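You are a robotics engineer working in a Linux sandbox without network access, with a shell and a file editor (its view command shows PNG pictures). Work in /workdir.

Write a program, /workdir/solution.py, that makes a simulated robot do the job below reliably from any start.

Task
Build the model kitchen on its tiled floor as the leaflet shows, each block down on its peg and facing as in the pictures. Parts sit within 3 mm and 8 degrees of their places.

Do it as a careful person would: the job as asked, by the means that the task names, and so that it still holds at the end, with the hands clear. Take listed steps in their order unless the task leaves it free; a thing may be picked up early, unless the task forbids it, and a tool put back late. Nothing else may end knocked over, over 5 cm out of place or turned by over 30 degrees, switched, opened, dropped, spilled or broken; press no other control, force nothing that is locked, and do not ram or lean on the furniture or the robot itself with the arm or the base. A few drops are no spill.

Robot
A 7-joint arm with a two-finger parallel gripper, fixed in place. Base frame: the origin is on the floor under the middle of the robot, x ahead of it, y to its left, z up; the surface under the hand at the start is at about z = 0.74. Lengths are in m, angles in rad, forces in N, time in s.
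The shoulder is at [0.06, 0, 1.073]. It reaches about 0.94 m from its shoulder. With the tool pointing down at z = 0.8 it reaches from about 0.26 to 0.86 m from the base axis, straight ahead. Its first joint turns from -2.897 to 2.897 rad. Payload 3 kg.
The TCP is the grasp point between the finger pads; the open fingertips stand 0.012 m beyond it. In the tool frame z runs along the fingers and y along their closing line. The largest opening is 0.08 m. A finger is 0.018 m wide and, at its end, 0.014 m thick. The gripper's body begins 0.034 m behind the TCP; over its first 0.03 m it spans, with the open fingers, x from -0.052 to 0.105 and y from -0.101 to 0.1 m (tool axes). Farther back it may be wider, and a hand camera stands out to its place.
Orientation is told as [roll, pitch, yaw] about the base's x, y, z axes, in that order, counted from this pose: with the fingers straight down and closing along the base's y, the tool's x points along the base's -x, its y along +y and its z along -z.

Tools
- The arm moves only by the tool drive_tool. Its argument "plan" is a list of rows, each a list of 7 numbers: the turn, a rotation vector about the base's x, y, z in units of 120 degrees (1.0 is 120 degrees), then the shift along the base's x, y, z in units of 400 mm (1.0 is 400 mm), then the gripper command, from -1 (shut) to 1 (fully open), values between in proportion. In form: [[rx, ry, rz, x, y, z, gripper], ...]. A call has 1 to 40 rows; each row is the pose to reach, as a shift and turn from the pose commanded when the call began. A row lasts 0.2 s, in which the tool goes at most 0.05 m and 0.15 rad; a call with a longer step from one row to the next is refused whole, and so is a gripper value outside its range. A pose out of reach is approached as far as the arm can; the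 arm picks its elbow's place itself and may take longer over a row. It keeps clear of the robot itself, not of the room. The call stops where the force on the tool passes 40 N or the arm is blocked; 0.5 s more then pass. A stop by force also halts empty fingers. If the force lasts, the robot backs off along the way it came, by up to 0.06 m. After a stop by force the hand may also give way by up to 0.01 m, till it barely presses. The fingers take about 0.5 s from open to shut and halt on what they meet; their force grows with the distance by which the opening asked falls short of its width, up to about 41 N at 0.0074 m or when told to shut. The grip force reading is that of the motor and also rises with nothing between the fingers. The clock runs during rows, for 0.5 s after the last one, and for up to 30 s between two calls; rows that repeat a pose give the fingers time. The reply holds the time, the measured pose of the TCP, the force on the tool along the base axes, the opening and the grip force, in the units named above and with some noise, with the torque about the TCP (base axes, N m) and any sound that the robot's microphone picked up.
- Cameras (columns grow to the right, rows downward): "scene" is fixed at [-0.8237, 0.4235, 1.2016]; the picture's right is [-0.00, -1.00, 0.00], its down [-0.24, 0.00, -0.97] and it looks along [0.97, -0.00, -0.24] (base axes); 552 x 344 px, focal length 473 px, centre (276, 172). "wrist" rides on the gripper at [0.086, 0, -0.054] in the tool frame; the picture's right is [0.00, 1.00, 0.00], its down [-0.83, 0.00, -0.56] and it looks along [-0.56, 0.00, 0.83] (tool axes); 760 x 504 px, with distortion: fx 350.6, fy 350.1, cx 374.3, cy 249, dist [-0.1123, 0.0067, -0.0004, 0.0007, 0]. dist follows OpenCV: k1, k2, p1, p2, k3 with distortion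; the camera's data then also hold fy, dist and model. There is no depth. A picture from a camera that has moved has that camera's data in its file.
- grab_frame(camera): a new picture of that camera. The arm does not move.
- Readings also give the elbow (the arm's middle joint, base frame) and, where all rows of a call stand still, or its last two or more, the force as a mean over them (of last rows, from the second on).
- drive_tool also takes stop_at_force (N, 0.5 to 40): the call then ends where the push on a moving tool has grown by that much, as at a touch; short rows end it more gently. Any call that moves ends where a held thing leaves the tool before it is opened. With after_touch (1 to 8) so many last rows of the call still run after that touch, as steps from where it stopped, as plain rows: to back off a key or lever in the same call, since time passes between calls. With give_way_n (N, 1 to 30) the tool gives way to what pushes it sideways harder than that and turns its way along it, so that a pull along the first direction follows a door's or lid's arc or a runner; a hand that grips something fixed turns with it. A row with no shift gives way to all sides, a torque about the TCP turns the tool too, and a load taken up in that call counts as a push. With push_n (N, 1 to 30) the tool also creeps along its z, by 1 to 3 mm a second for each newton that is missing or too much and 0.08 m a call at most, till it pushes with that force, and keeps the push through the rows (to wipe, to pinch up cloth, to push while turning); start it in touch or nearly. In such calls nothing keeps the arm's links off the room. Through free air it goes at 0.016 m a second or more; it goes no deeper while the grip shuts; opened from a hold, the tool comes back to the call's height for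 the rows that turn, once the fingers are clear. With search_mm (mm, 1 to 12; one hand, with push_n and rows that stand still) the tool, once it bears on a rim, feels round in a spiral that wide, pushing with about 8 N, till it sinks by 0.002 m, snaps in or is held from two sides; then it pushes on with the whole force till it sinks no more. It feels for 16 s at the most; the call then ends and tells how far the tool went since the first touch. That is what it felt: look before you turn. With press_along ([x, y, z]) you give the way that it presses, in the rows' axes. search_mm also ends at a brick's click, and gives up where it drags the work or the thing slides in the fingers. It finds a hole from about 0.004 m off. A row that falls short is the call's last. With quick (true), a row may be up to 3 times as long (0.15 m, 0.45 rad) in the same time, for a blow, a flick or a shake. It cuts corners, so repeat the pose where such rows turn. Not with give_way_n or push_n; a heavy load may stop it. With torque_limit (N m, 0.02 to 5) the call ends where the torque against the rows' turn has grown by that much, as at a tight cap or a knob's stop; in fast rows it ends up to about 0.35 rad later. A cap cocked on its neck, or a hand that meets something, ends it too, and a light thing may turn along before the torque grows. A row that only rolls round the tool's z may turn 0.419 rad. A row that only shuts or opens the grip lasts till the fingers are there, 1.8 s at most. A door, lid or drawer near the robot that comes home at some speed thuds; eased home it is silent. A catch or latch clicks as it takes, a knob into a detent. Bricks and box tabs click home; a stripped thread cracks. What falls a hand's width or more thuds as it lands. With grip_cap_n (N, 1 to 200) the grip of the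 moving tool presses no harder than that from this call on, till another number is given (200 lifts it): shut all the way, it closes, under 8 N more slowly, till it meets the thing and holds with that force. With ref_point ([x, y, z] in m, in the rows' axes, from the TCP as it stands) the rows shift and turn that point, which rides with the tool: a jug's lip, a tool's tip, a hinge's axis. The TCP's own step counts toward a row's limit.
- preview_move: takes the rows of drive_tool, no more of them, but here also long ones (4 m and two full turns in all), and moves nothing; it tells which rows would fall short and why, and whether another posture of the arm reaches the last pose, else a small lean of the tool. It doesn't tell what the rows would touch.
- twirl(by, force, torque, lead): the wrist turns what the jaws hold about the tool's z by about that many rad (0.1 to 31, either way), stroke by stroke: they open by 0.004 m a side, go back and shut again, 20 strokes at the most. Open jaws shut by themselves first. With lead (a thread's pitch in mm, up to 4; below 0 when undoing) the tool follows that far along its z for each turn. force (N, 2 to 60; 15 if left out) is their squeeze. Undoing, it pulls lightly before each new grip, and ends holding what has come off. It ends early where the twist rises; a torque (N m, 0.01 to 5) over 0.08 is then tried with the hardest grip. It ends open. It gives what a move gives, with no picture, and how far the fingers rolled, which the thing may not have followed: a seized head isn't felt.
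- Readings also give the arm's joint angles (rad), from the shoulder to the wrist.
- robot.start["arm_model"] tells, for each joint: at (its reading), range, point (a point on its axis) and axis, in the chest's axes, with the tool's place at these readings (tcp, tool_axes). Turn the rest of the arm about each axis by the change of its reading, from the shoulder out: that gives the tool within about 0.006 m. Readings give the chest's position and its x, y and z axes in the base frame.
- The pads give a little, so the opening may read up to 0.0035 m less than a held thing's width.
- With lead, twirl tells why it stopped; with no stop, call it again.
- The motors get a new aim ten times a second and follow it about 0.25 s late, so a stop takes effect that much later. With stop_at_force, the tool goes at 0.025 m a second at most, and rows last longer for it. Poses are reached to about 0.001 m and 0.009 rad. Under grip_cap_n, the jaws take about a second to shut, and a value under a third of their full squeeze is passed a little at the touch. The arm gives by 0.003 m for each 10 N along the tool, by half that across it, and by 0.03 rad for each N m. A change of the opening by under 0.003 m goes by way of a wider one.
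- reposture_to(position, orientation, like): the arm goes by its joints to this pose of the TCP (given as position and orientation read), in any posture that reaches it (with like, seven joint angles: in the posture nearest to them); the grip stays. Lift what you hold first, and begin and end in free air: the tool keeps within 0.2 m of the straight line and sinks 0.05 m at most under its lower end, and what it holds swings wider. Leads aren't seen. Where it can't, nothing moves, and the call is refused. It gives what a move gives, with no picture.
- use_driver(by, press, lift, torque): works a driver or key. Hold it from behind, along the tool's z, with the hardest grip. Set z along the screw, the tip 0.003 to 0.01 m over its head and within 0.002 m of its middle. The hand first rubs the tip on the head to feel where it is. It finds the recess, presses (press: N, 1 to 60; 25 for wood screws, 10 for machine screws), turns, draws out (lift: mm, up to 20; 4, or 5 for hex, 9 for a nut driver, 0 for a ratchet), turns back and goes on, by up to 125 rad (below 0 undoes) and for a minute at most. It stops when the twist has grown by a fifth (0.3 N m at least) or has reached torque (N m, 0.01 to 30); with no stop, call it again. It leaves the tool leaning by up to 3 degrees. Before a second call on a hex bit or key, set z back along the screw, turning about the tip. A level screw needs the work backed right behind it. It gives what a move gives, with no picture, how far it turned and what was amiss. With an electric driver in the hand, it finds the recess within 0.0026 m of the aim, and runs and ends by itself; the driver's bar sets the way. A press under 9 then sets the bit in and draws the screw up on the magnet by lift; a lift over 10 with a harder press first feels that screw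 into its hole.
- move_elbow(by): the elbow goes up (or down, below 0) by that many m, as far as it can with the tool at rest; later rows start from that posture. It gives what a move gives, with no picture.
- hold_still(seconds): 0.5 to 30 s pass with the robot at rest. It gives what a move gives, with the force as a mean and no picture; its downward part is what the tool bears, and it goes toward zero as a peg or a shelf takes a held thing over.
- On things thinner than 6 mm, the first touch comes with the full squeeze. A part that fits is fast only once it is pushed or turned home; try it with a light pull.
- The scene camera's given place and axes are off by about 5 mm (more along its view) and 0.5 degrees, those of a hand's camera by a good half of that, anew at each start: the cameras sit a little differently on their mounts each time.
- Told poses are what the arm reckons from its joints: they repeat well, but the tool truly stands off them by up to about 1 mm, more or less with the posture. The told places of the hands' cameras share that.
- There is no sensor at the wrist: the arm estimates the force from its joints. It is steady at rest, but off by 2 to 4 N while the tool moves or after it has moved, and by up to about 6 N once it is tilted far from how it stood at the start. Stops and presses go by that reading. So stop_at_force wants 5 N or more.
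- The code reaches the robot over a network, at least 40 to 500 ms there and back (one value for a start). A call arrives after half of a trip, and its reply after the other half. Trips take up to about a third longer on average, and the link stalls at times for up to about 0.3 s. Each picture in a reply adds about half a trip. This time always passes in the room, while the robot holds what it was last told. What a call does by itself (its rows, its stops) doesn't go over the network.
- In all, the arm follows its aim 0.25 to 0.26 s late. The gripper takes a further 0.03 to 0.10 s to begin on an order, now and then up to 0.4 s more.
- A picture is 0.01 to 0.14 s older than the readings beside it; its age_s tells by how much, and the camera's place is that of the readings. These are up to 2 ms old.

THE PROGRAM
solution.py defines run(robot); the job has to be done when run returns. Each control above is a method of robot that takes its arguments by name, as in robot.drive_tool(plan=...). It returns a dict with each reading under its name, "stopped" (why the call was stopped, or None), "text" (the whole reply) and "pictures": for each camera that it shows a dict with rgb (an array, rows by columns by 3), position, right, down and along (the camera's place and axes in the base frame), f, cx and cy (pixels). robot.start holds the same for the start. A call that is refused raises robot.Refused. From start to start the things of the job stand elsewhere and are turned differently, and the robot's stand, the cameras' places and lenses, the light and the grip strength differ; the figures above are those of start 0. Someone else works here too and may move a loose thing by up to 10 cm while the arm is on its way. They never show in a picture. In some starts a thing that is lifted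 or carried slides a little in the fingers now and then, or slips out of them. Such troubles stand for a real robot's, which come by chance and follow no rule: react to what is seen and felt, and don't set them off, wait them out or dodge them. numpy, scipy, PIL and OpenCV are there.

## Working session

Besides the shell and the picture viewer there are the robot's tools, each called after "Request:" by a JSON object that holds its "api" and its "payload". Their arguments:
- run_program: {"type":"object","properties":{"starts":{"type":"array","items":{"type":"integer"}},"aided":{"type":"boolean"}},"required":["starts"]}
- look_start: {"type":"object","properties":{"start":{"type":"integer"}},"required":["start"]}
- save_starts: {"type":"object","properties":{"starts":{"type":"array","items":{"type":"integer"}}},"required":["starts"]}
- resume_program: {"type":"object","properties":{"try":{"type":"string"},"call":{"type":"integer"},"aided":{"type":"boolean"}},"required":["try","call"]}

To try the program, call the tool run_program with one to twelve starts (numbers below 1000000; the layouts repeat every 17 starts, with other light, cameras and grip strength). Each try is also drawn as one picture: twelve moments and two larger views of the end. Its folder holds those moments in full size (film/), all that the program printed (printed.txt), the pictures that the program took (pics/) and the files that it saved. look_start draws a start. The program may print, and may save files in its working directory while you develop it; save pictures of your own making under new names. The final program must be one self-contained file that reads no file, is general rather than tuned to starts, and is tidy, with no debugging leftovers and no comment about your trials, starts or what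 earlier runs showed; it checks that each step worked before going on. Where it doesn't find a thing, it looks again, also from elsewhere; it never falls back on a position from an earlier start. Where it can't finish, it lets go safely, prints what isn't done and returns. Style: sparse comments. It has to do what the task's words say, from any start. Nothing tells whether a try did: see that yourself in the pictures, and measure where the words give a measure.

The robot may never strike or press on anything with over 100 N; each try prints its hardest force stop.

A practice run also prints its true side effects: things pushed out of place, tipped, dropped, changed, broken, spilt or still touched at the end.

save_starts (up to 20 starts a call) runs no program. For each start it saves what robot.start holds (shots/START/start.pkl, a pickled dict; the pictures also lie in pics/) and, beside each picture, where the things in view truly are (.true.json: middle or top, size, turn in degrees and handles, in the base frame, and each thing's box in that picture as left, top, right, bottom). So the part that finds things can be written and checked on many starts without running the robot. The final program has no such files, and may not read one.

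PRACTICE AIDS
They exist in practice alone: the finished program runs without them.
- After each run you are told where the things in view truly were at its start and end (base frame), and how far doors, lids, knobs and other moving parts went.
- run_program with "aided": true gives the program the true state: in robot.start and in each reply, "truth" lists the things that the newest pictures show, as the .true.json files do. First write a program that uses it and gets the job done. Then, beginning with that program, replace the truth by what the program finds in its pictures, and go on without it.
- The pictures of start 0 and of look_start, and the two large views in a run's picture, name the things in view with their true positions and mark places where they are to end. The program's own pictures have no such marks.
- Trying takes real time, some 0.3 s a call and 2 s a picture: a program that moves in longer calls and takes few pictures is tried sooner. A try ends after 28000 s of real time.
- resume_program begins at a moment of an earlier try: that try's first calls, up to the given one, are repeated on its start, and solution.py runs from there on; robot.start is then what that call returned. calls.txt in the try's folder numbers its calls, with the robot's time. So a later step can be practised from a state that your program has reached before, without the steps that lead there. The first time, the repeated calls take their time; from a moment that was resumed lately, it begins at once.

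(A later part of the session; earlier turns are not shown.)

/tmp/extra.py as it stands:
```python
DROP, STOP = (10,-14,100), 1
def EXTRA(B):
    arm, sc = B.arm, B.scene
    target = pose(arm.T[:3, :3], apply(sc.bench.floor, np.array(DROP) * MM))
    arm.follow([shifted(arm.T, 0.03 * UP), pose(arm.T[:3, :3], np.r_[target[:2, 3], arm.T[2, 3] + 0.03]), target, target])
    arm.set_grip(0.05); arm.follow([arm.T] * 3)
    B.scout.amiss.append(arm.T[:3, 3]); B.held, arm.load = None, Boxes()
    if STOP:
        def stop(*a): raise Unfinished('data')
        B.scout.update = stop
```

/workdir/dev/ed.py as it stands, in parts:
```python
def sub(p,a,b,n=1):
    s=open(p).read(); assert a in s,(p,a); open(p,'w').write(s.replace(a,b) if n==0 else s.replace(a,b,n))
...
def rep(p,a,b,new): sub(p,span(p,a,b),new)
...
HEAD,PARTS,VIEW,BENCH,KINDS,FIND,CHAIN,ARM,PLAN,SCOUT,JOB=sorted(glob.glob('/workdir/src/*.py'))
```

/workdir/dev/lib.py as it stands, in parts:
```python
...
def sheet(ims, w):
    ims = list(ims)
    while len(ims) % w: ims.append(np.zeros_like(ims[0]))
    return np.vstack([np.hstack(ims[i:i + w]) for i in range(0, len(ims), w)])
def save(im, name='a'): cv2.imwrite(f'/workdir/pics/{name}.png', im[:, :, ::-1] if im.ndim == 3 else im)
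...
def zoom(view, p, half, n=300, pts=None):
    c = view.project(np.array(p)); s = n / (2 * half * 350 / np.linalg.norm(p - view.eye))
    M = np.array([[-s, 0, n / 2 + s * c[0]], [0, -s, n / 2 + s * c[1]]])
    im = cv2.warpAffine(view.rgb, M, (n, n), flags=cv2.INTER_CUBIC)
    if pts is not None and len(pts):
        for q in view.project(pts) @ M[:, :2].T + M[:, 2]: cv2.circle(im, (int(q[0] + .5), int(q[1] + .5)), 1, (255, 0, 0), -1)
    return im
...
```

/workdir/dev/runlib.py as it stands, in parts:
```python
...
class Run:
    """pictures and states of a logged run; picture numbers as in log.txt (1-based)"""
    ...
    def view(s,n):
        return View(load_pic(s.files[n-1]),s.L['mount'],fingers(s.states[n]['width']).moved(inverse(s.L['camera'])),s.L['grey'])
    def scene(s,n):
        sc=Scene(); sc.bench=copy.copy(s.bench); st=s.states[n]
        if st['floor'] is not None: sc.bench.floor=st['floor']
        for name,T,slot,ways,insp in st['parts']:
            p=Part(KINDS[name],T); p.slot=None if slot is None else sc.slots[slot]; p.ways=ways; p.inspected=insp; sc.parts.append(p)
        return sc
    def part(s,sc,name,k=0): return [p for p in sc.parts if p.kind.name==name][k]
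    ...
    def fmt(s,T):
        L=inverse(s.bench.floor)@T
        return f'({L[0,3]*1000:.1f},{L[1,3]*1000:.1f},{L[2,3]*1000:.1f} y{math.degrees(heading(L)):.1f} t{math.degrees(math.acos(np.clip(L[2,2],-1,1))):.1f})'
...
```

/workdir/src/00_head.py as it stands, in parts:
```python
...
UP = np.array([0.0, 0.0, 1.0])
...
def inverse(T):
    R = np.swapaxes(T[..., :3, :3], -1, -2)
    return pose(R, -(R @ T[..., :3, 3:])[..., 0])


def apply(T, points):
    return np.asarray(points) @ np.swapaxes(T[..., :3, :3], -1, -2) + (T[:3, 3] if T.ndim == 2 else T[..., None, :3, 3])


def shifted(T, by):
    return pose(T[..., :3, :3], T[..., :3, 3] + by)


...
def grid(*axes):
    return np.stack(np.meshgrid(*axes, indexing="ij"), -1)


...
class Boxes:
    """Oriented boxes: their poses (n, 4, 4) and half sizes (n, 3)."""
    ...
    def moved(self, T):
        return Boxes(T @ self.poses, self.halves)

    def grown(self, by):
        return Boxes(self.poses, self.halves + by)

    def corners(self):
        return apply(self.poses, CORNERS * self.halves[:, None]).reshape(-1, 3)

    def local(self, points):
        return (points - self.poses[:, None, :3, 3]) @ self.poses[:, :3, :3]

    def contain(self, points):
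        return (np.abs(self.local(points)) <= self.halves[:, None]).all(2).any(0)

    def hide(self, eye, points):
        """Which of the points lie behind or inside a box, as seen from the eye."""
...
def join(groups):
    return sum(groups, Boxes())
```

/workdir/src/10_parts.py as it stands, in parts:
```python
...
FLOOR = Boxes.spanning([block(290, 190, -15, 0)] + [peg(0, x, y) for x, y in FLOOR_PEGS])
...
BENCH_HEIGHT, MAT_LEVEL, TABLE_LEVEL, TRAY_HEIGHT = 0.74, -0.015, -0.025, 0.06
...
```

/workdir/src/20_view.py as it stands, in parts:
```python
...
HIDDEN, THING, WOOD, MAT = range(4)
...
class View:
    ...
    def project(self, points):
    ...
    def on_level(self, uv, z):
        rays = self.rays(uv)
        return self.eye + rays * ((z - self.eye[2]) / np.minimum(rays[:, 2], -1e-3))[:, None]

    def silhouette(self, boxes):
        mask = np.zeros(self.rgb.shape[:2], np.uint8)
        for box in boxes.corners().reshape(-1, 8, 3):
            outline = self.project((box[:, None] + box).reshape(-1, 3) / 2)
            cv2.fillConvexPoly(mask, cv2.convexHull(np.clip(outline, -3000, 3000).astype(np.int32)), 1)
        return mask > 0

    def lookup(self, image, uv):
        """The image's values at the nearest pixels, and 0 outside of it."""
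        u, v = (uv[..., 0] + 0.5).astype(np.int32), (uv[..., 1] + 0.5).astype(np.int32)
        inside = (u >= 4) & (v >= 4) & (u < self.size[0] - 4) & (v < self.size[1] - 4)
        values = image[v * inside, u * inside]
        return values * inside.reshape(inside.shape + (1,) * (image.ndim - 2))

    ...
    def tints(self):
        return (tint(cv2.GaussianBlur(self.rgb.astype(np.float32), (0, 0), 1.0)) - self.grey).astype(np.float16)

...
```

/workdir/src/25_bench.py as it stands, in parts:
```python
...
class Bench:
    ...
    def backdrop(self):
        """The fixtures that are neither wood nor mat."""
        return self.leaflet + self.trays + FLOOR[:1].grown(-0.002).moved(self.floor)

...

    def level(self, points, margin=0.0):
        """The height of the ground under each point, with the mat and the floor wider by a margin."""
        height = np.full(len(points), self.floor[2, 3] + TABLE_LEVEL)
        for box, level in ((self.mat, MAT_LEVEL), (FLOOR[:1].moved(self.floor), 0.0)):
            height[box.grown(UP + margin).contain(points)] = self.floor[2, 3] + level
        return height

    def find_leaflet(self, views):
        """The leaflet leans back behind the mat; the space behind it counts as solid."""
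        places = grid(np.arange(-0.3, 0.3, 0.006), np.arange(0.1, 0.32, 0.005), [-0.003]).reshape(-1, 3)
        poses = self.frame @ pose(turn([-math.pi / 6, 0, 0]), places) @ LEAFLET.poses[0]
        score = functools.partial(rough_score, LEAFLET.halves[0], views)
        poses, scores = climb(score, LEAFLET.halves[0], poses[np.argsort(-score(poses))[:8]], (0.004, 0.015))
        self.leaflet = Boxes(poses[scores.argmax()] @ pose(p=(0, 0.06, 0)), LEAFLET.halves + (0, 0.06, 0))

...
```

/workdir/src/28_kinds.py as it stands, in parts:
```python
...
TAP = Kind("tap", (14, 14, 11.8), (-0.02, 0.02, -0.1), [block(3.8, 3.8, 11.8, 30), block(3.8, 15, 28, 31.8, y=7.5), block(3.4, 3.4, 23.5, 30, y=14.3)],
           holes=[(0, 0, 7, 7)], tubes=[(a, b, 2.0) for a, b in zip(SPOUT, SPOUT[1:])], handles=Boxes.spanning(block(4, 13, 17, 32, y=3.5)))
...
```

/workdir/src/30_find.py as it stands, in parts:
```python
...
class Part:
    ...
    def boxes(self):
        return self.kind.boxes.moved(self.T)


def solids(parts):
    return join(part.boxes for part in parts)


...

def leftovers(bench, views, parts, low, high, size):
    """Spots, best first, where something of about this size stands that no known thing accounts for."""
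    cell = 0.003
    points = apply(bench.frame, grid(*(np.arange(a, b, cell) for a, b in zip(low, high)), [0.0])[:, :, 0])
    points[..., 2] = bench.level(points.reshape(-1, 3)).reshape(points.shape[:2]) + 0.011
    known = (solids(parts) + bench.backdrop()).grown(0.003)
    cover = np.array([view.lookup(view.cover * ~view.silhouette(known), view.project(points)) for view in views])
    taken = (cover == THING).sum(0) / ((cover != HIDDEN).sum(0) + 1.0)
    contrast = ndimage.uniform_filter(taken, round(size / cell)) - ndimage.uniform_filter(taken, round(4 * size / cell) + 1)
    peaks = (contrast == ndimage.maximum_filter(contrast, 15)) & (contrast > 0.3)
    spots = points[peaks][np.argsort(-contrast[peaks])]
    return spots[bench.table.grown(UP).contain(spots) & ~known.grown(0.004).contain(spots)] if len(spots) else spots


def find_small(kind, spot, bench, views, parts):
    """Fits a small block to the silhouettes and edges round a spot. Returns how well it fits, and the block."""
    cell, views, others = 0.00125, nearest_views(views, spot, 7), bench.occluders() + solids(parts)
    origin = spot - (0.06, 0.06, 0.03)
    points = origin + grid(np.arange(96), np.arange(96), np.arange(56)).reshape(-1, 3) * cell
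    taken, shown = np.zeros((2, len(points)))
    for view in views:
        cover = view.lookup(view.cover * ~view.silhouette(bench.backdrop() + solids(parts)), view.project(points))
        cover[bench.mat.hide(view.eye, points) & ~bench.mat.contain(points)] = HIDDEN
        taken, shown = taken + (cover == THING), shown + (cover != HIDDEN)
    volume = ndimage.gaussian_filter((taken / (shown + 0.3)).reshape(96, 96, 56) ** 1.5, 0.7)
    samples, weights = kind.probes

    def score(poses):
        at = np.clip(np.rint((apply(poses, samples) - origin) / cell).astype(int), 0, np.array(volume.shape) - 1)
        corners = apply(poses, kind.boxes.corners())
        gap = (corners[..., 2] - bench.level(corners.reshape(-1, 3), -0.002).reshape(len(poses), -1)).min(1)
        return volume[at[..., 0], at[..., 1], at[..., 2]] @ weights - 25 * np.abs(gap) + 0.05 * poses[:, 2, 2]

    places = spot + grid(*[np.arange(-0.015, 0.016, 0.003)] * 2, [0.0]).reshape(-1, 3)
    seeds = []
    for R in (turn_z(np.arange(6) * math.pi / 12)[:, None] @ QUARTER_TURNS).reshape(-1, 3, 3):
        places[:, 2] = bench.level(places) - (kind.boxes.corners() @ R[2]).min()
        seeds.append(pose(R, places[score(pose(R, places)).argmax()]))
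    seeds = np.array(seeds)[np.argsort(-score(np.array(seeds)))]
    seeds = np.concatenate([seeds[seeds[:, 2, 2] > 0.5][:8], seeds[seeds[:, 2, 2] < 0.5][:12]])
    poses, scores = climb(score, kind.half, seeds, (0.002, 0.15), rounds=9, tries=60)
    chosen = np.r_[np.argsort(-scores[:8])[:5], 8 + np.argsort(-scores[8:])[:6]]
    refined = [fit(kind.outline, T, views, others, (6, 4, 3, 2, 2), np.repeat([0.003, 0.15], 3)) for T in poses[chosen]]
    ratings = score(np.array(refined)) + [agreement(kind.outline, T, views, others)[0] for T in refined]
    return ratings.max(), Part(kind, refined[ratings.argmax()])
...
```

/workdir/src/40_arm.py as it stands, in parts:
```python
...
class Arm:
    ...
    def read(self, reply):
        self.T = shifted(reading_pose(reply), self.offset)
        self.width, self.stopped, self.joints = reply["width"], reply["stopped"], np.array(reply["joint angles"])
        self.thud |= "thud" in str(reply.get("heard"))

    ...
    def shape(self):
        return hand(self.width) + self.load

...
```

```bash
cd /workdir && cat src/00_head.py | sed -n 1,172p && cat src/10_parts.py && sed -n 1,152p src/28_kinds.py
```

```text
"""Builds the model kitchen of the leaflet on its tiled floor."""
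import collections
import contextlib
import copy
import functools
import itertools
import math

import cv2
import numpy as np
from scipy import ndimage, special
from scipy.spatial.transform import Rotation

cv2.setNumThreads(1)

MM = 0.001
UP = np.array([0.0, 0.0, 1.0])
CORNERS = np.array(list(itertools.product((-1.0, 1.0), repeat=3)))


class Mishap(Exception):
    """A step did not work, and is to be tried again."""


class Unfinished(Exception):
    """The job can't be finished."""


# ---------------------------------------------------------------- geometry

def unit(v):
    return v / np.maximum(np.linalg.norm(v, axis=-1, keepdims=True), 1e-12)


def wrap(angle):
    return (angle + math.pi) % (2 * math.pi) - math.pi


def turn(w):
    return Rotation.from_rotvec(w).as_matrix()


def turn_z(angle):
    return turn(np.multiply.outer(angle, UP))


def turn_vector(R):
    return Rotation.from_matrix(R).as_rotvec()


def pose(R=np.eye(3), p=(0.0, 0.0, 0.0)):
    R, p = np.asarray(R), np.asarray(p)
    T = np.zeros(np.broadcast_shapes(R.shape[:-2], p.shape[:-1]) + (4, 4))
    T[..., :3, :3], T[..., :3, 3], T[..., 3, 3] = R, p, 1.0
    return T


def inverse(T):
    R = np.swapaxes(T[..., :3, :3], -1, -2)
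    return pose(R, -(R @ T[..., :3, 3:])[..., 0])


def apply(T, points):
    return np.asarray(points) @ np.swapaxes(T[..., :3, :3], -1, -2) + (T[:3, 3] if T.ndim == 2 else T[..., None, :3, 3])


def shifted(T, by):
    return pose(T[..., :3, :3], T[..., :3, 3] + by)


def backed(T, by):
    return shifted(T, -by * T[..., :3, 2])


def twisted(T, step, about):
    """T turned by step[3:] about a point and then shifted by step[:3]."""
    R = turn(step[..., 3:])
    return pose(R, about + step[..., :3] - R @ about) @ T


def grid(*axes):
    return np.stack(np.meshgrid(*axes, indexing="ij"), -1)


def heading(T):
    return math.atan2(T[1, 0], T[0, 0])


def angle_between(A, B):
    return float(np.linalg.norm(turn_vector(A[:3, :3] @ B[:3, :3].T)))


def distance(A, B):
    return np.linalg.norm(A[..., :3, 3] - B[..., :3, 3], axis=-1)


class Boxes:
    """Oriented boxes: their poses (n, 4, 4) and half sizes (n, 3)."""

    def __init__(self, poses=(), halves=()):
        self.poses = np.reshape(poses, (-1, 4, 4))
        self.halves = np.reshape(halves, (-1, 3))

    @staticmethod
    def spanning(spans):
        spans = np.reshape(spans, (-1, 3, 2)) * MM
        return Boxes(pose(p=spans.mean(2)), np.abs(spans[..., 1] - spans[..., 0]) / 2)

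    def __add__(self, other):
        return Boxes(np.concatenate([self.poses, other.poses]), np.concatenate([self.halves, other.halves]))

    def __len__(self):
        return len(self.halves)

    def __getitem__(self, index):
        return Boxes(self.poses[index], self.halves[index])

    def moved(self, T):
        return Boxes(T @ self.poses, self.halves)

    def grown(self, by):
        return Boxes(self.poses, self.halves + by)

    def corners(self):
        return apply(self.poses, CORNERS * self.halves[:, None]).reshape(-1, 3)

    def local(self, points):
        return (points - self.poses[:, None, :3, 3]) @ self.poses[:, :3, :3]

    def contain(self, points):
        return (np.abs(self.local(points)) <= self.halves[:, None]).all(2).any(0)

    def hide(self, eye, points):
        """Which of the points lie behind or inside a box, as seen from the eye."""
        middle = points.mean(0)
        sight, to_box = middle - eye, self.poses[:, :3, 3] - eye
        along = np.clip(to_box @ sight / (sight @ sight), 0, 1)
        spread = np.linalg.norm(points - middle, axis=1).max()
        near = self[np.linalg.norm(to_box - along[:, None] * sight, axis=1) < spread + np.linalg.norm(self.halves, axis=1)]
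        start = near.local(eye[None])
        step = 1 / (near.local(points) - start + 1e-12)
        centre, width = -start * step, np.abs(near.halves[:, None] * step)
        low, high = centre - width, centre + width
        enter = np.maximum(np.maximum(low[..., 0], low[..., 1]), low[..., 2])
        leave = np.minimum(np.minimum(high[..., 0], high[..., 1]), high[..., 2])
        return ((enter < leave) & (enter < 1) & (leave > 0)).any(0)

    def clearance(self, placements, others, cap=0.03):
        """For each placement of these boxes, a lower bound of their distance from the others."""
        result = np.full(len(placements), cap)
        mine = placements[:, None] @ self.poses
        offset = others.local(mine[..., :3, 3].reshape(-1, 3))
        rough = np.linalg.norm(np.maximum(np.abs(offset) - others.halves[:, None], 0), axis=2)
        j, k = np.nonzero(rough < np.tile(np.linalg.norm(self.halves, axis=1), len(placements)) + cap)
        for s in range(0, len(j), 20000):
            jj, kk = j[s:s + 20000], k[s:s + 20000]
            R = np.swapaxes(others.poses[jj, :3, :3], 1, 2) @ mine.reshape(-1, 4, 4)[kk, :3, :3]
            t, a, b, A = offset[jj, kk], others.halves[jj], self.halves[kk % len(self)], np.abs(R)
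            gap = np.maximum((np.abs(t) - a - (A @ b[..., None])[..., 0]).max(1),
                             (np.abs((t[:, None] @ R)[:, 0]) - b - (a[:, None] @ A)[:, 0]).max(1))
            u, v = [1, 2, 0], [2, 0, 1]
            cross = (np.abs(t[:, v, None] * R[:, u] - t[:, u, None] * R[:, v])
                     - a[:, u, None] * A[:, v] - a[:, v, None] * A[:, u]
                     - b[:, None, u] * A[:, :, v] - b[:, None, v] * A[:, :, u])
            sine = np.sqrt(np.maximum(1 - R * R, 1e-9))
            gap = np.maximum(gap, np.where(sine > 0.02, cross / sine, -1.0).max((1, 2)))
            np.minimum.at(result, kk // len(self), gap)
        return result


def join(groups):
    return sum(groups, Boxes())


# ---------------------------------------------------------------- the kit and its leaflet (sizes in mm)

PEG_HEIGHT = 5


def block(width, depth, low, high, x=0.0, y=0.0):
    return x - width / 2, x + width / 2, y - depth / 2, y + depth / 2, low, high


def peg(level, x=0.0, y=0.0, width=14, depth=14):
    return block(width, depth, level, level + PEG_HEIGHT, x, y)


ROW, ISLAND_ROW, MIDDLE, ISLAND_MIDDLE = 62.0, -50.0, 20.5, -30.5
FLOOR_PEGS = [(x, ROW) for x in (-118.5, -77.5, -36.5, MIDDLE, 77.5, 118.5)] + [(ISLAND_MIDDLE + x, ISLAND_ROW) for x in (-51, 0, 51)]
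FLOOR = Boxes.spanning([block(290, 190, -15, 0)] + [peg(0, x, y) for x, y in FLOOR_PEGS])
TILE_LINES = ([((x, -94, 0), (x, 94, 0), UP, True) for x in range(-120, 121, 40)]
              + [((-144, y, 0), (144, y, 0), UP, True) for y in range(-80, 81, 40)])
BENCH_HEIGHT, MAT_LEVEL, TABLE_LEVEL, TRAY_HEIGHT = 0.74, -0.015, -0.025, 0.06
WORK_MAT = Boxes.spanning(block(900, 320, -10, 0))
LEAFLET = Boxes.spanning(block(420, 3, 0, 300, y=1.5))


# ---------------------------------------------------------------- the blocks and their places (sizes in mm)

QUARTER_TURNS = np.rint(Rotation.create_group("O").as_matrix())
CREAM, WHITE, BLACK = (-0.02, -0.02, 0.36), (-0.035, 0.03, 0.5), (-0.04, 0.07, -0.85)


class Pattern:
    """Marks on one face of a block: printed ones that change its brightness, or pegs, which change its hue."""

    def __init__(self, half, lean, marks, raised, trust):
        R = turn([lean, 0, 0])
        self.half, self.raised, self.trust = np.abs(R.T) @ half, raised, trust
        self.frame, self.marks = pose(R, R[:, 2] * self.half[2]), np.array(marks) * (MM, MM, MM, MM, 1)

    def measure(self, T, view, others):
        """How strongly the marks show if the block lies thus (1: as printed), the spread of that figure, and how squarely they are seen."""
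        frame = T @ self.frame
        eye = apply(inverse(frame), view.eye) - (self.marks[:, :2].mean(), self.marks[:, 2:4].mean(), 0)
        sight = unit(eye)
        if sight[2] < 0.22:
            return None
        pixel = np.linalg.norm(eye) / view.focal[0] / np.sqrt(1 - sight[:2] ** 2)
        inner = self.half[:2] - 0.6 * MM - 1.3 * pixel
        axes = [np.linspace(-r, r, max(3, int(2 * r / max(step, 0.5 * MM)))) for r, step in zip(inner, pixel)]
        points = apply(frame, grid(*axes, [0.0]).reshape(-1, 3))
        uv = view.project(points)
        seen = view.shows(uv) & ~others.hide(view.eye, points)
        if inner.min() < 2 * MM or seen.mean() < 0.3:
            return None
        shift = -self.raised * 0.7 * PEG_HEIGHT * MM * sight[:2] / sight[2]
        spans = [[special.ndtr((axis - mark[2 * k] - shift[k]) / blur) - special.ndtr((axis - mark[2 * k + 1] - shift[k]) / blur)
                  for k, (axis, blur) in enumerate(zip(axes, np.hypot(pixel, 0.4 * MM)))] for mark in self.marks]
        model = sum(mark[4] * np.outer(*span) for mark, span in zip(self.marks, spans)).ravel()
        colours = view.colours(uv)
        actual = tint(colours) @ (1, -1, 0) if self.raised else np.log(colours @ (0.6, 0.3, 0.1) + 6)
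        actual = actual * (-1 if self.raised and np.median(tint(colours)[:, 1]) < -0.6 else 1)
        shading = np.polynomial.legendre.legvander2d(*(grid(*axes) / inner).reshape(-1, 2).T, (2, 2 if self.raised else 4))[seen]
        both = np.column_stack([model, actual])[seen]
        model, actual = (both - shading @ np.linalg.lstsq(shading, both, rcond=1e-4)[0]).T
        power = model @ model + 1e-9
        strength = model @ actual / power
        return strength, 2.7 * np.std(actual - np.clip(strength, 0, 1.5) * model) / math.sqrt(power), sight[2]

    def evidence(self, T, view, others):
        """The log odds that the marks are there. Seen at a slant, they fade in the gloss."""
        strength, spread, facing = self.measure(T, view, others) or (0.0, 100.0, 1.0)
        usual = min(2 * facing - 0.3, 1.0)
        there, absent = (1.6 * spread) ** 2 + 0.3 ** 2, (1.6 * spread) ** 2 + 0.08 ** 2
        strength = np.clip(strength, 0.0, 1.3 + spread)
        odds = 0.5 * ((strength - 0.06) ** 2 / absent - (strength - usual) ** 2 / there + math.log(absent / there))
        return self.trust * math.asinh(odds / self.trust)


class Kind:
    """A kind of block. Its frame lies in the middle of its body, with the front towards -y.

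    The sizes are given from its foot. Marks are rectangles (from, to, from, to, change of log brightness)."""

    def __init__(self, name, size, colour, extras=(), front=(), top=(), holes=((0, 0, 15, 15),), likenesses=1, tubes=(), handles=Boxes()):
        self.name, self.colour = name, np.float32(colour)
        self.half = np.array(size) * MM / 2
        self.boxes = Boxes.spanning([block(*size[:2], 0, size[2]), *extras]).moved(pose(p=-self.half * UP))
        self.body, self.extras = self.boxes[:1], self.boxes[1:]
        panels = [[(x, y, size[2] / 2) for x, y in ((a, c), (b, c), (b, d), (a, d))] for a, b, c, d, dark in top if dark < -1]
        lines = [(panel[k - 1], panel[k], UP, False) for panel in panels for k in range(4)]
        face = [[(x, -size[1] / 2, z - size[2] / 2) for x, z in ((a, c), (b, c), (b, d), (a, d))] for a, b, c, d, _ in front]
        marks = [(*corners[:2], (0, -1, 0), True) for corners in face if corners[2][2] - corners[1][2] < 0.55]
        marks += [(corners[k - 1], corners[k], (0, -1, 0), False) for corners in face for k in range(4) if np.ptp(corners, axis=0)[::2].min() > 15]
        self.plain, self.outline = Outline(self.body, 0.003), Outline(self.boxes, 0.002, lines)
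        self.marked = Outline(self.boxes, 0.002, lines + marks)
        if tubes:
            tubes = [(np.subtract(a, self.half * UP / MM), np.subtract(b, self.half * UP / MM), r) for a, b, r in tubes]
            circle = turn_z(np.linspace(0, 2 * math.pi, 17))[:, 0]
            rims = [(b + r * u, b + r * v, UP, False) for _, b, r in tubes if r > 5 for u, v in zip(circle, circle[1:])]
            self.outline = self.marked = Outline(self.body, 0.0015, rims, tubes, self.extras.grown(-0.6 * MM))
        self.pegs = self.extras[[span[5] - span[4] == PEG_HEIGHT for span in extras] or slice(0)]
        self.handles = handles.moved(pose(p=-self.half * UP))
        self.likenesses = pose(turn_z(np.arange(likenesses) * 2 * math.pi / likenesses))
        front = [(a, b, c - size[2] / 2, d - size[2] / 2, dark) for a, b, c, d, dark in front]
        foot = [(x - w / 2, x + w / 2, -y - d / 2, -y + d / 2, -0.5) for x, y, w, d in holes]
        pegs = [(*span[:4], 0.3) for span in extras if span[5] - span[4] == PEG_HEIGHT]
        self.patterns = [Pattern(self.half, *face) for face in ((math.pi / 2, front, False, 6), (0, top, False, 6),
                                                                (0, pegs, True, 6), (math.pi, foot, False, 1.5)) if face[1]]

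    def probes(self):
        """Points inside the block and just outside of it, with weights that add up to 1 and to -1."""
        cells = grid(*[np.arange(-0.0385, 0.04, 0.0035)] * 3).reshape(-1, 3)
        extras = apply(self.extras.poses, grid(*[(-0.6, 0, 0.6)] * 3).reshape(-1, 3) * self.extras.halves[:, None]).reshape(-1, 3)
        groups = [cells[self.body.contain(cells) & ~self.body.grown(-0.004).contain(cells)], extras[::2],
                  cells[self.boxes.grown(0.0062).contain(cells) & ~self.boxes.grown(0.0027).contain(cells)][::3]]
        return np.vstack(groups), np.concatenate([np.full(len(g), w / len(g)) for g, w in zip(groups, (0.6, 0.4, -1))])

    def turns(self, within):
        """The quarter turns that leave the body's shape as it is, to within so much."""
        return QUARTER_TURNS[np.abs(np.abs(QUARTER_TURNS) @ self.half - self.half).max(1) <= within / 2 + 1e-9]


def line(half, level, width=1.0, dark=-0.9):
    return -half, half, level - width / 2, level + width / 2, dark


def door(level, dark):
    return [line(16, level - 3, 1, dark), line(20, level, 0.5, dark), line(16, level + 3, 1, dark), line(20, 5.4, 0.4, -0.5)]


WIDE = Kind("wide drawer", (72, 40, 52), CREAM, [peg(52)], [line(28, 48.7, 0.7), line(35, 25.7, 0.4), line(28, 22.3, 0.7)])
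LOW = Kind("low drawer", (40, 40, 33), CREAM, [peg(33)], [line(15, 29.5, dark=-0.6), line(19, 5, 0.4, -0.5)])
HOB = Kind("hob", (72, 40, 10), WHITE, [peg(10, 0, 13, 30, 6)], top=[(-28.7, 28.7, -18.5, 3.9, -1.2)])
SPLASHBACK = Kind("splashback", (72, 14, 34), (-0.1, -0.77, 0.1), [peg(34, 0, 0, 30, 6)], holes=[(0, 0, 31, 7)], likenesses=2)
HOOD = Kind("hood", (58, 22, 36), (-0.05, 0.05, 0.3), [block(20, 16, 36, 50, y=3)],
            [line(22, 7.5), line(22, 28)] + [(x - w, x + w, 7.5, 28, -0.9) for x, w in ((-21.5, 0.5), (0, 1), (21.5, 0.5))], holes=[(0, 4, 31, 7)])
OVEN = Kind("oven", (40, 40, 70), (0.0, 0.02, 0.05), [peg(70)],
            [line(18.6, 67.1, 3.7), line(16.2, 47.2, 25.4), line(18.6, 28.3, 3.8), line(16.2, 11.8, 18.5)])
COFFEE = Kind("coffee machine", (40, 40, 70), BLACK, [peg(70)],
              [line(14.8, 52.4, 21.9, 0.8), line(3, 57.7, 11.5, -0.8), line(20, 18.6, 37.2, 0.6), line(18.6, 33.6, 3.8, -0.6), line(16.2, 14.3, 23.4, -0.6)])
CUPBOARD = Kind("cupboard", (40, 40, 44), CREAM, front=[line(15, 3.5, dark=-0.4)])
LARDER = Kind("larder", (40, 40, 147), CREAM, front=door(67.5, -0.8))
FRIDGE = Kind("fridge", (40, 40, 147), (-0.2, 0.15, 0.1), front=door(58.3, -0.55))
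ISLAND = Kind("island unit", (50, 46, 51), (0.0, -0.01, -0.45), [peg(51)], [line(24, z, 0.6, -0.35) for z in (4.5, 20, 35.5)])
ISLAND_TOP = Kind("island top", (158, 54, 11), WHITE, [peg(11, -50, 4.5), peg(11, 47.2, -16, 6, 6)],
                  top=[(32.5, 62, -3.5, 18.5, -0.4)], holes=[(x, 0, 15, 15) for x in (-51, 0, 51)])
SCALE = Kind("scale", (23.8, 25.7, 9.7), (-0.04, 0.05, -1.0), [block(15, 15, 9.7, 15.8)], likenesses=2, tubes=[((0, 0, 9.7), (0, 0, 15.8), 9.25)],
             handles=join(Boxes.spanning(block(18.5, 8, 9.7, 15.8)).moved(pose(turn_z(k * math.pi / 8))) for k in range(8)))
SPOUT = [(0, 0, 11.8), (0, 0, 27), (0, 3, 29.3), (0, 12, 30), (0, 14.3, 28), (0, 14.3, 23.5)]
TAP = Kind("tap", (14, 14, 11.8), (-0.02, 0.02, -0.1), [block(3.8, 3.8, 11.8, 30), block(3.8, 15, 28, 31.8, y=7.5), block(3.4, 3.4, 23.5, 30, y=14.3)],
           holes=[(0, 0, 7, 7)], tubes=[(a, b, 2.0) for a, b in zip(SPOUT, SPOUT[1:])], handles=Boxes.spanning(block(4, 13, 17, 32, y=3.5)))
SMALL = (SCALE, TAP)


class Slot:
    """A place in the kitchen, in the floor's frame, and the slot whose peg it sits on."""

    def __init__(self, kind, x, y, on=None):
        self.kind, self.on = kind, on
        foot = np.zeros(3) if on is None else on.T[:3, 3] + on.kind.half * UP
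        self.T = pose(p=foot + (x * MM, y * MM, kind.half[2]))


def leaflet_steps():
    lows = [Slot(LOW, x, ROW) for x in (-36.5, 77.5)]
    wide = Slot(WIDE, MIDDLE, ROW)
    hob = Slot(HOB, 0, 0, wide)
    splashback = Slot(SPLASHBACK, 0, 13, hob)
    machines = [Slot(OVEN, 0, 0, lows[0]), Slot(COFFEE, 0, 0, lows[1])]
    units = [Slot(ISLAND, ISLAND_MIDDLE + x, ISLAND_ROW) for x in (-51, 0, 51)]
    top = Slot(ISLAND_TOP, 0, 0, units[1])
    return [wide, *lows, hob, splashback, Slot(HOOD, 0, -4, splashback), *machines, *(Slot(CUPBOARD, 0, 0, slot) for slot in machines),
            Slot(FRIDGE, -77.5, ROW), Slot(LARDER, -118.5, ROW), Slot(LARDER, 118.5, ROW), *units, top,
            Slot(TAP, 47.2, -16, top), Slot(SCALE, -50, 4.5, top)]
```

```bash
cd /workdir && cat dev/runlib.py dev/logger.py dev/drop.sh dev/resume.py; cat runs/026_start63/log.txt | tail -20
```

```text
exec(open('/workdir/dev/lib.py').read())
KINDS={s.kind.name:s.kind for s in leaflet_steps()}
class Run:
    """pictures and states of a logged run; picture numbers as in log.txt (1-based)"""
    def __init__(s,name):
        s.dir=glob.glob(f'/workdir/runs/{name}')[0]; s.L=pickle.load(open(s.dir+'/log.pkl','rb'))
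        s.files=[f for f in sorted(glob.glob(s.dir+'/pics/*wrist.png'),key=lambda f:int(f.split('/')[-1].split('_')[0]))][1:]
        s.files=s.files[-len(s.L['states']):]
        s.bench=Bench.__new__(Bench)
        for k,v in s.L['bench'].items(): setattr(s.bench,k,Boxes(*v) if isinstance(v,tuple) else v)
        s.states={st['pic']:st for st in s.L['states']}
    def view(s,n):
        return View(load_pic(s.files[n-1]),s.L['mount'],fingers(s.states[n]['width']).moved(inverse(s.L['camera'])),s.L['grey'])
    def scene(s,n):
        sc=Scene(); sc.bench=copy.copy(s.bench); st=s.states[n]
        if st['floor'] is not None: sc.bench.floor=st['floor']
        for name,T,slot,ways,insp in st['parts']:
            p=Part(KINDS[name],T); p.slot=None if slot is None else sc.slots[slot]; p.ways=ways; p.inspected=insp; sc.parts.append(p)
        return sc
    def part(s,sc,name,k=0): return [p for p in sc.parts if p.kind.name==name][k]
    def arm(s,n):
        st=int(s.dir.split('start')[1].split('_')[0])
        class R: start=pickle.load(open(f'/workdir/shots/{st%17}/start.pkl','rb'))
        a=Arm(R); a.camera,a.mount,a.grey,a.T,a.width=s.L['camera'],s.L['mount'],s.L['grey'],s.states[n]['T'],s.states[n]['width']; return a
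    def fmt(s,T):
        L=inverse(s.bench.floor)@T
        return f'({L[0,3]*1000:.1f},{L[1,3]*1000:.1f},{L[2,3]*1000:.1f} y{math.degrees(heading(L)):.1f} t{math.degrees(math.acos(np.clip(L[2,2],-1,1))):.1f})'
def outline_pts(v,kind,T,others=Boxes()): return apply(T,kind.outline.points[kind.outline.visible(v,T,others)[0]])
def cover_zoom(v,p,half,n=300):
    w=copy.copy(v); w.rgb=np.uint8([[0,0,0],[255,255,255],[200,140,60],[0,150,60]])[v.cover]; return zoom(w,p,half,n)


import pickle, time, traceback
class Logged:
    def __init__(self, robot):
        self._r, self._n, self._f, self.pics = robot, 0, open('log.txt', 'w', buffering=1), 0
        self.start, self.Refused, self.t = robot.start, robot.Refused, 0
    def note(self, *a): print('#', *a, file=self._f)
    def __getattr__(self, name):
        def call(**k):
            r = getattr(self._r, name)(**k); self._n += 1; self.t = r.get('t', self.t)
            o = {a: b for a, b in k.items() if a not in ('plan', 'camera')}
            if name == 'grab_frame': self.pics += 1; print(' ', self._n, 'pic', self.pics, file=self._f)
            elif 'position' in r:
                print(' ', self._n, f"t={r['t']:.0f} cpu={time.process_time():.0f} n={len(k.get('plan', ()))}", o or '', r['position'], 'w', r['width'], 'F', r['contact_force'], 'q', *[f'{q:.1f}' for q in r['joint angles']], str(r['stopped'] or '')[:75], str(r.get('sound') or r.get('sounds') or ''), file=self._f)
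            return r
        return call
def _fmt(x, B):
    if isinstance(x, Part): return f'<{x.kind.name} {_fmt(x.T, B)} riv{len(x.rivals)}>'
    if isinstance(x, (Slot,)): return 'slot'
    if isinstance(x, Move): return f'Move({x.cost:.1f} {_fmt(x.part, B)} -> {_fmt(x.goal, B)} {"SLOT" if x.slot else "aside"})'
    if isinstance(x, np.record): return f'grasp(w{x.width*1000:.0f} c{x.contact:.2f}{" P" if x.by_peg else " H" if x.makeshift else ""} at{np.round(x.pose[:3,3]*1000)} z{np.round(x.pose[:3,2],2)} x{np.round(x.pose[:3,0],1)})'
    if isinstance(x, np.ndarray) and x.shape == (4, 4):
        L = inverse(B.scene.bench.floor) @ x if B.scene.bench else x
        return f'({L[0,3]*1000:.1f},{L[1,3]*1000:.1f},{L[2,3]*1000:.1f} y{math.degrees(heading(L)):.1f} t{math.degrees(math.acos(np.clip(L[2,2],-1,1))):.1f})'
    if isinstance(x, tuple): return ' '.join(_fmt(y, B) for y in x)
    if isinstance(x, (float, np.floating)): return f'{x:.4f}'
    if isinstance(x, (View, list, Boxes)): return ''
    return str(x)
_run, _Builder = run, Builder
def run(robot):
    global Builder
    R = Logged(robot); B = _Builder(R); Builder = lambda robot: B; states = []
    if 'RESUME' in globals(): RESUME(B)
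    def trace(obj, name, before=False, extra=None, only=None):
        f = getattr(obj, name)
        def g(*a, **k):
            if before: R.note(name, _fmt(a, B))
            try: r = f(*a, **k)
            except (Mishap, Unfinished) as e:
                if not getattr(e, 'told', 0): R.note('!!', name, e); e.told = 1
                raise
            if not before and (not only or only(r)): R.note(name, _fmt(a, B), '=>', _fmt(r, B), extra(*a) if extra else '')
            return r
        setattr(obj, name, g)
    def state():
        return dict(call=R._n, pic=R.pics, T=B.arm.T, width=B.arm.width, hold=B.hold, held=B.held and B.held.kind.name, floor=B.scene.bench and B.scene.bench.floor,
                    parts=[(p.kind.name, p.T, p.slot and B.scene.slots.index(p.slot), p.ways, p.inspected) for p in B.scene.parts])
    look = B.arm.look
    def look2():
        v = look(); states.append(state()); v.number = R.pics
        d = (v.told @ inverse(B.arm.camera))[:3, 3] - B.arm.T[:3, 3]
        if B.scene.bench and np.abs(d).max() > 0.0005: R.note('creep', np.round(d * 1000, 1))
        return v
    B.arm.look = look2
    def holdinfo(*a):
        D = B.hold @ B.grasp.pose
        return f'share {B.share:.2f} d {np.round((B.hold[:3,3]-inverse(B.grasp.pose)[:3,3])*1000,1)} rot {np.round(np.degrees(turn_vector(D[:3,:3])),1)}'
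    for n in ('take', 'put', 'set_down'): trace(B, n, True)
    for n in ('inspect', 'recover', 'check_kitchen'): trace(B.scout, n, True)
    trace(B, 'check_hold', extra=holdinfo); trace(B, 'lower', extra=lambda goal, *a: _fmt(B.arm.T @ B.hold, B)); trace(B, 'travel', only=lambda r: 0)
    trace(B.scout, 'update', extra=lambda *a: 'missing ' + str([k.name for k in B.scene.missing()]) + '\n# ' + '\n# '.join(_fmt(p, B) for p in B.scene.loose()))
    trace(B.scout, 'track', only=lambda r: 0); trace(B.scout, 'locate', only=lambda r: 0); trace(B.scout, 'misfit'); trace(B.scout, 'verify', only=lambda r: 0); trace(B.arm, 'go_by_joints'); trace(B.scout, 'watch', only=lambda r: 0); trace(B.arm, 'route', only=lambda r: r is None)
    G = globals()
    for n in ('refit', 'find_small', 'refind_small'):
        def w(f=G[n], n=n):
            def g(*a, **k):
                r = f(*a, **k)
                if not len(B.scene.unknown) or n == 'find_small': R.note('   ', n, _fmt(r, B))
                return r
            return g
        G[n] = w()
    o = G['orient']
    def o2(part, views, others, close):
        o(part, views, others, close)
        if close: R.note('    orient', part.kind.name, np.round(sorted([-x for x, Q in part.ways])[:5], 1))
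    G['orient'] = o2
    ag = G['agreement']; last = [None]
    def ag2(*a, **k):
        last[0] = ag(*a, **k); return last[0]
    G['agreement'] = ag2
    trace(B.scout, 'absent', extra=lambda p, *a: f'{last[0][0]:.2f} {last[0][1]/len(p.kind.outline.points):.2f}', only=lambda r: r or last[0][0] < .45 and last[0][1] > 30)
    loc = B.scout.locate
    def loc2(*a):
        r = loc(*a)
        if last[0][0] < .55: R.note('    locate share', np.round(last[0], 2))
        return r
    B.scout.locate = loc2
    seen = collections.Counter(); back = B.back_off
    def back2():
        import sys
        key = str(sys.exc_info()[1]); seen[key] += 1
        if seen[key] > 4 or R.t > 3500: raise Unfinished('DEV abort')
        back()
    B.back_off = back2
    try: _run(R)
    except Exception:
        R.note(traceback.format_exc()); print(traceback.format_exc()[-900:])
    finally:
        print(f't={R.t:.0f} cpu={time.process_time():.0f} pics={R.pics} open={len(B.scene.open_slots())}')
        b = B.scene.bench
        pickle.dump(dict(states=states, mount=B.arm.mount, camera=B.arm.camera, grey=B.arm.grey, offset=B.arm.offset,
                         bench=b and {k: (v.poses, v.halves) if isinstance(v, Boxes) else v for k, v in vars(b).items()}), open('log.pkl', 'wb'))
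#!/bin/bash
# run pic "x,y,z" stop
cd /workdir; (echo "DROP, STOP = ($3), $4"; cat dev/drop.txt) > /tmp/extra.py; python3 dev/resume.py $1 $2 /tmp/extra.py
"""usage: resume.py RUN PIC [extra.py] -> solution.py that takes up the logged state; prints the call to resume from"""
exec(open('dev/runlib.py').read())
import base64,subprocess
R=Run(sys.argv[1]); n=int(sys.argv[2]); st=R.states[n]
s0=pickle.load(open(f"/workdir/shots/{int(R.dir.split('start')[1])%17}/start.pkl",'rb'))
data=dict(st=st,L={k:v for k,v in R.L.items() if k!='states'},model=s0['arm_model'])
subprocess.run(['dev/build.sh','dev/logger.py'])
open('solution.py','a').write('''
import base64
_D = pickle.loads(base64.b64decode(%r))
def RESUME(B):
    st, L, arm, sc = _D['st'], _D['L'], B.arm, B.scene
    arm.camera, arm.mount, arm.grey, arm.offset = L['camera'], L['mount'], L['grey'], L['offset']
    arm.read(arm.robot.start); kinds = {s.kind.name: s.kind for s in sc.slots}
    sc.bench = Bench.__new__(Bench)
    for k, v in L['bench'].items(): setattr(sc.bench, k, Boxes(*v) if isinstance(v, tuple) else v)
    for name, T, slot, ways, insp in st['parts']:
        p = Part(kinds[name], T); p.slot = None if slot is None else sc.slots[slot]; p.ways, p.inspected = ways, insp; sc.parts.append(p)
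    B.scout.find_bench = lambda: EXTRA(B) if 'EXTRA' in globals() else None
    B.scout.surveys = 1; arm.grip = arm.width
    if st['held']:
        B.held, B.hold, arm.grip = Part(kinds[st['held']], np.eye(4)), st['hold'], 0.0
        B.held.ways = B.held.ways[:0]; B.held.inspected = True
        B.grasp = np.rec.array([(inverse(B.hold), arm.width + 0.0004, 0.4, False, False)], GRASP)[0]; arm.load = B.held.kind.boxes.moved(B.hold)
_run2 = run
def run(robot):
    class P:
        Refused = robot.Refused
        def __getattr__(self, k): return getattr(robot, k)
    p = P(); p.start = dict(robot.hold_still(seconds=0.5), arm_model=robot.start.get('arm_model', _D['model']), pictures=robot.grab_frame(camera='wrist')['pictures'])
    _run2(p)
'''%base64.b64encode(pickle.dumps(data)).decode()+(open(sys.argv[3]).read() if len(sys.argv)>3 else ''))
print('call',st['call'],'held',st['held'])
  1 t=1122 cpu=2 n=4  [0.3121, 0.3184, 0.8523] w 0.0135 F [-1.6, 1.4, 1.7] q 0.3 0.2 0.6 2.5 -0.1 0.8 0.2  
  2 t=1123 cpu=2 n=1  [0.3122, 0.3182, 0.8523] w 0.0505 F [-1.7, 1.5, 1.8] q 0.3 0.2 0.6 2.5 -0.1 0.8 0.2  
  3 t=1125 cpu=2 n=3  [0.3122, 0.3182, 0.8523] w 0.0505 F [-1.8, 1.6, 1.9] q 0.3 0.2 0.6 2.5 -0.1 0.8 0.2  
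# recover 
  4 t=1126 cpu=2 n=2  [0.3127, 0.3185, 0.9349] w 0.0505 F [-0.6, 0.3, -1.1] q 0.3 -0.1 0.6 2.5 0.1 1.0 0.0  
  5 t=1130 cpu=2 n=16  [0.266, 0.3915, 0.983] w 0.0799 F [-1.6, 1.5, -0.8] q 0.3 -0.1 0.7 2.3 0.2 1.1 1.3  
  6 pic 1
  7 t=1134 cpu=2 n=17  [0.236, 0.3033, 0.9835] w 0.0799 F [-0.5, 0.6, -0.2] q 0.5 -0.4 0.6 2.7 0.2 1.1 0.2  
  8 pic 2
  9 t=1136 cpu=2 n=0 {'by': 0.3} [0.2364, 0.3028, 0.984] w 0.0799 F [-0.2, 0.4, -1.5] q 0.7 -0.4 0.4 2.7 0.1 1.0 0.3  
  10 t=1139 cpu=2 n=10  [0.2977, 0.242, 0.9831] w 0.0799 F [-1.6, 1.2, -0.2] q 0.6 -0.4 0.1 2.7 0.2 1.0 -0.3  
  11 pic 3
  12 t=1143 cpu=2 n=16  [0.3868, 0.2729, 0.9842] w 0.0799 F [-1.1, 0.0, -0.7] q 0.7 -0.1 0.1 2.4 -0.1 1.1 -1.2  
  13 pic 4
  14 t=1148 cpu=3 n=20  [0.3744, 0.3809, 0.9488] w 0.0799 F [-1.6, 0.3, 0.2] q 0.8 0.5 0.1 1.7 0.0 1.8 0.1  
  15 pic 5
# !! recover data
  16 t=1150 cpu=3 n=1  [0.3744, 0.3811, 0.9856] w 0.0799 F [-2.4, 1.2, 0.4] q 0.8 0.5 0.1 1.7 0.0 1.9 0.1  
```

```bash
cd /workdir && cp -r src /tmp/src_before_G && cat dev/ed.py && cat > /tmp/g1.py <<'EOF'
exec(open('dev/ed.py').read())
rep(BENCH, '    def level(self, points, margin=0.0):', '    def find_leaflet', '''    def level(self, points, margin=0.0, parts=()):
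        """The height of the ground or of the built parts under each point, with all these wider by a margin."""
        grounds = (self.mat + self.tops(parts)).grown(margin * (1 - UP))
        under = (np.abs(grounds.local(points)[..., :2]) <= grounds.halves[:, None, :2]).all(2)
        return np.where(under, (grounds.poses[:, 2, 3] + grounds.halves[:, 2])[:, None], self.floor[2, 3] + TABLE_LEVEL).max(0)

    def tops(self, parts):
        """The floor and the bodies of the built parts."""
        return FLOOR[:1].moved(self.floor) + join(part.kind.body.moved(part.T) for part in parts if part.slot)

''')
rep(FIND, 'def leftovers(', 'def find_small', '''def unexplained(view, bench, parts, margin):
    """A picture's cover with the known things HIDDEN; on the kitchen's tops, what stands out counts as a THING."""
    known, tops = bench.backdrop() + FLOOR[1:].moved(bench.floor) + solids(parts), bench.tops(parts)
    cover = view.cover * ~view.silhouette(known.grown(margin))
    for T, half in zip(tops.poses, tops.halves):
        top = Boxes(shifted(T, half * UP), (half - 0.002) * (1 - UP))
        v, u = np.nonzero(view.silhouette(top) * view.free)
        if len(u) > 500:
            shown = ~known.grown(0.001).hide(view.eye, view.on_level(np.column_stack([u, v]), top.poses[0, 2, 3] + 0.0015))
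            v, u = v[shown], u[shown]
        if len(u) > 500:
            shade = view.tints[v, u, 2]
            cover[v, u] = np.where(np.abs(shade - np.median(shade)) > 0.3, THING, MAT)
    return cover


def leftovers(bench, views, parts, low, high, size):
    """Spots, best first, where something of about this size stands that no known thing accounts for."""
    cell = 0.003
    points = apply(bench.frame, grid(*(np.arange(a, b, cell) for a, b in zip(low, high)), [0.0])[:, :, 0])
    points[..., 2] = bench.level(points.reshape(-1, 3), parts=parts).reshape(points.shape[:2]) + 0.011
    cover = np.array([view.lookup(unexplained(view, bench, parts, 0.003), view.project(points)) for view in views])
    taken = (cover == THING).sum(0) / ((cover != HIDDEN).sum(0) + 1.0)
    contrast = ndimage.uniform_filter(taken, round(size / cell)) - ndimage.uniform_filter(taken, round(4 * size / cell) + 1)
    peaks = (contrast == ndimage.maximum_filter(contrast, 15)) & (contrast > 0.3)
    spots, known = points[peaks][np.argsort(-contrast[peaks])], solids(parts) + bench.backdrop()
    return spots[bench.table.grown(UP).contain(spots) & ~known.grown(0.005).contain(spots)] if len(spots) else spots


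''')
sub(FIND, "view.lookup(view.cover * ~view.silhouette(bench.backdrop() + solids(parts)), view.project(points))", "view.lookup(unexplained(view, bench, parts, 0.0), view.project(points))")
sub(FIND, "bench.level(corners.reshape(-1, 3), -0.002)", "bench.level(corners.reshape(-1, 3), -0.002, near)")
sub(FIND, "places[:, 2] = bench.level(places) - ", "places[:, 2] = bench.level(places, parts=near) - ")
sub(FIND, "    samples, weights = kind.probes\n", "    (samples, weights), near = kind.probes, [part for part in parts if part.boxes.grown(0.05).contain(spot[None])[0]]\n")
EOF
python3 /tmp/g1.py; cat > dev/ontop.py <<'EOF'
exec(open('dev/runlib.py').read())
import time
tiles=[]
for name in sys.argv[1:]:
    R=Run(name); sc=R.scene(5); views=[R.view(n) for n in range(1,6)]; b=sc.bench
    t=time.time()
    for v in views[:5]:
        w=copy.copy(v); w.rgb=np.uint8([[0,0,0],[255,255,255],[200,140,60],[0,150,60]])[unexplained(v,b,sc.parts,0.003)]
        tiles.append(zoom(w,b.floor[:3,3],170,300))
    print('cover',time.time()-t)
    spots=leftovers(b,views,sc.parts,(-0.24,-0.24),(0.24,0.24),0.012)
    print(name,np.round(apply(inverse(b.floor),spots)*1000) if len(spots) else None)
    for s in spots[:4]:
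        r,p=find_small(TAP,s,b,views,sc.parts); print('  ',round(r,2),R.fmt(p.T))
    print(time.time()-t)
save(sheet(tiles,5))
EOF
grep -n "def zoom" -A8 dev/lib.py; grep -n "def sheet" -A6 dev/lib.py; python3 dev/ontop.py 026_start63 027_start63 028_start63
```

```text
def sub(p,a,b,n=1):
    s=open(p).read(); assert a in s,(p,a); open(p,'w').write(s.replace(a,b) if n==0 else s.replace(a,b,n))
def span(p,a,b=None):
    s=open(p).read(); i=s.index(a); return s[i:s.index(b,i)] if b else s[i:]
def rep(p,a,b,new): sub(p,span(p,a,b),new)
import glob
HEAD,PARTS,VIEW,BENCH,KINDS,FIND,CHAIN,ARM,PLAN,SCOUT,JOB=sorted(glob.glob('/workdir/src/*.py'))
20:def zoom(view, p, half, n=300, pts=None):
21-    c = view.project(np.array(p)); s = n / (2 * half * 350 / np.linalg.norm(p - view.eye))
22-    M = np.array([[-s, 0, n / 2 + s * c[0]], [0, -s, n / 2 + s * c[1]]])
23-    im = cv2.warpAffine(view.rgb, M, (n, n), flags=cv2.INTER_CUBIC)
24-    if pts is not None and len(pts):
25-        for q in view.project(pts) @ M[:, :2].T + M[:, 2]: cv2.circle(im, (int(q[0] + .5), int(q[1] + .5)), 1, (255, 0, 0), -1)
26-    return im
27-def mount_of(x): return pose(turn(x[:3]), x[3:6])
28-
11:def sheet(ims, w):
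12-    ims = list(ims)
13-    while len(ims) % w: ims.append(np.zeros_like(ims[0]))
14-    return np.vstack([np.hstack(ims[i:i + w]) for i in range(0, len(ims), w)])
15-def save(im, name='a'): cv2.imwrite(f'/workdir/pics/{name}.png', im[:, :, ::-1] if im.ndim == 3 else im)
16-def rectify(view, T, xr, yr, res):
17-    U, V = np.meshgrid(np.arange(xr[0], xr[1], res), np.arange(yr[1], yr[0], -res))
cover 2.8521182537078857
026_start63 [[   3.   49.   73.]
 [ -21.  -47.   73.]
 [  48.   53.   73.]
 [  96.  128.   -4.]
 [-102.  109.   -4.]
 [-117.  139.   -4.]
 [  63.  134.   -4.]
 [ 216.  173.   -4.]
 [ -60.   70.  158.]
 [ -30.   88.   11.]
 [  81.   89.   11.]]
   0.87 (8.8,47.1,67.9 y-73.7 t93.2)
   1.04 (-24.4,-50.2,68.4 y-1.4 t1.4)
   0.85 (49.7,46.7,68.8 y-68.6 t89.8)
   0.69 (105.6,122.5,-7.0 y-105.7 t88.0)
26.036667585372925
cover 3.2185678482055664
027_start63 [[  21.  -47.   73.]
 [   0.   49.   73.]
 [-156.  175.   -4.]
 [  57.  -61.   11.]
 [  21.  115.   -4.]
 [-207.  238.  -14.]
 [-207.  241.  -14.]
 [  48.   50.   73.]
 [-222.  160.   -4.]
 [  87.  -52.   11.]]
   0.55 (23.5,-47.8,67.0 y-72.4 t8.4)
   0.75 (-5.6,50.3,68.4 y178.9 t8.9)
   0.65 (-163.0,183.4,-7.2 y-44.1 t84.1)
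   -0.76 (54.2,-65.6,7.6 y-96.7 t3.3)
23.061842679977417
cover 3.328146457672119
028_start63 [[  21.  -17.   11.]
 [  -3.   49.   73.]
 [  33.   52.   73.]
 [  36.  190.   -4.]
 [ -30.  190.   -4.]
 [  36.   91.   11.]
 [-126.  190.   -4.]
 [ 108.  194.   -4.]]
   0.52 (20.2,-42.9,71.9 y90.9 t18.1)
   0.79 (13.0,51.7,75.7 y106.0 t84.5)
   0.8 (13.0,51.6,75.7 y106.2 t85.1)
   0.29 (44.5,193.2,-8.0 y142.2 t6.4)
23.895130157470703
```

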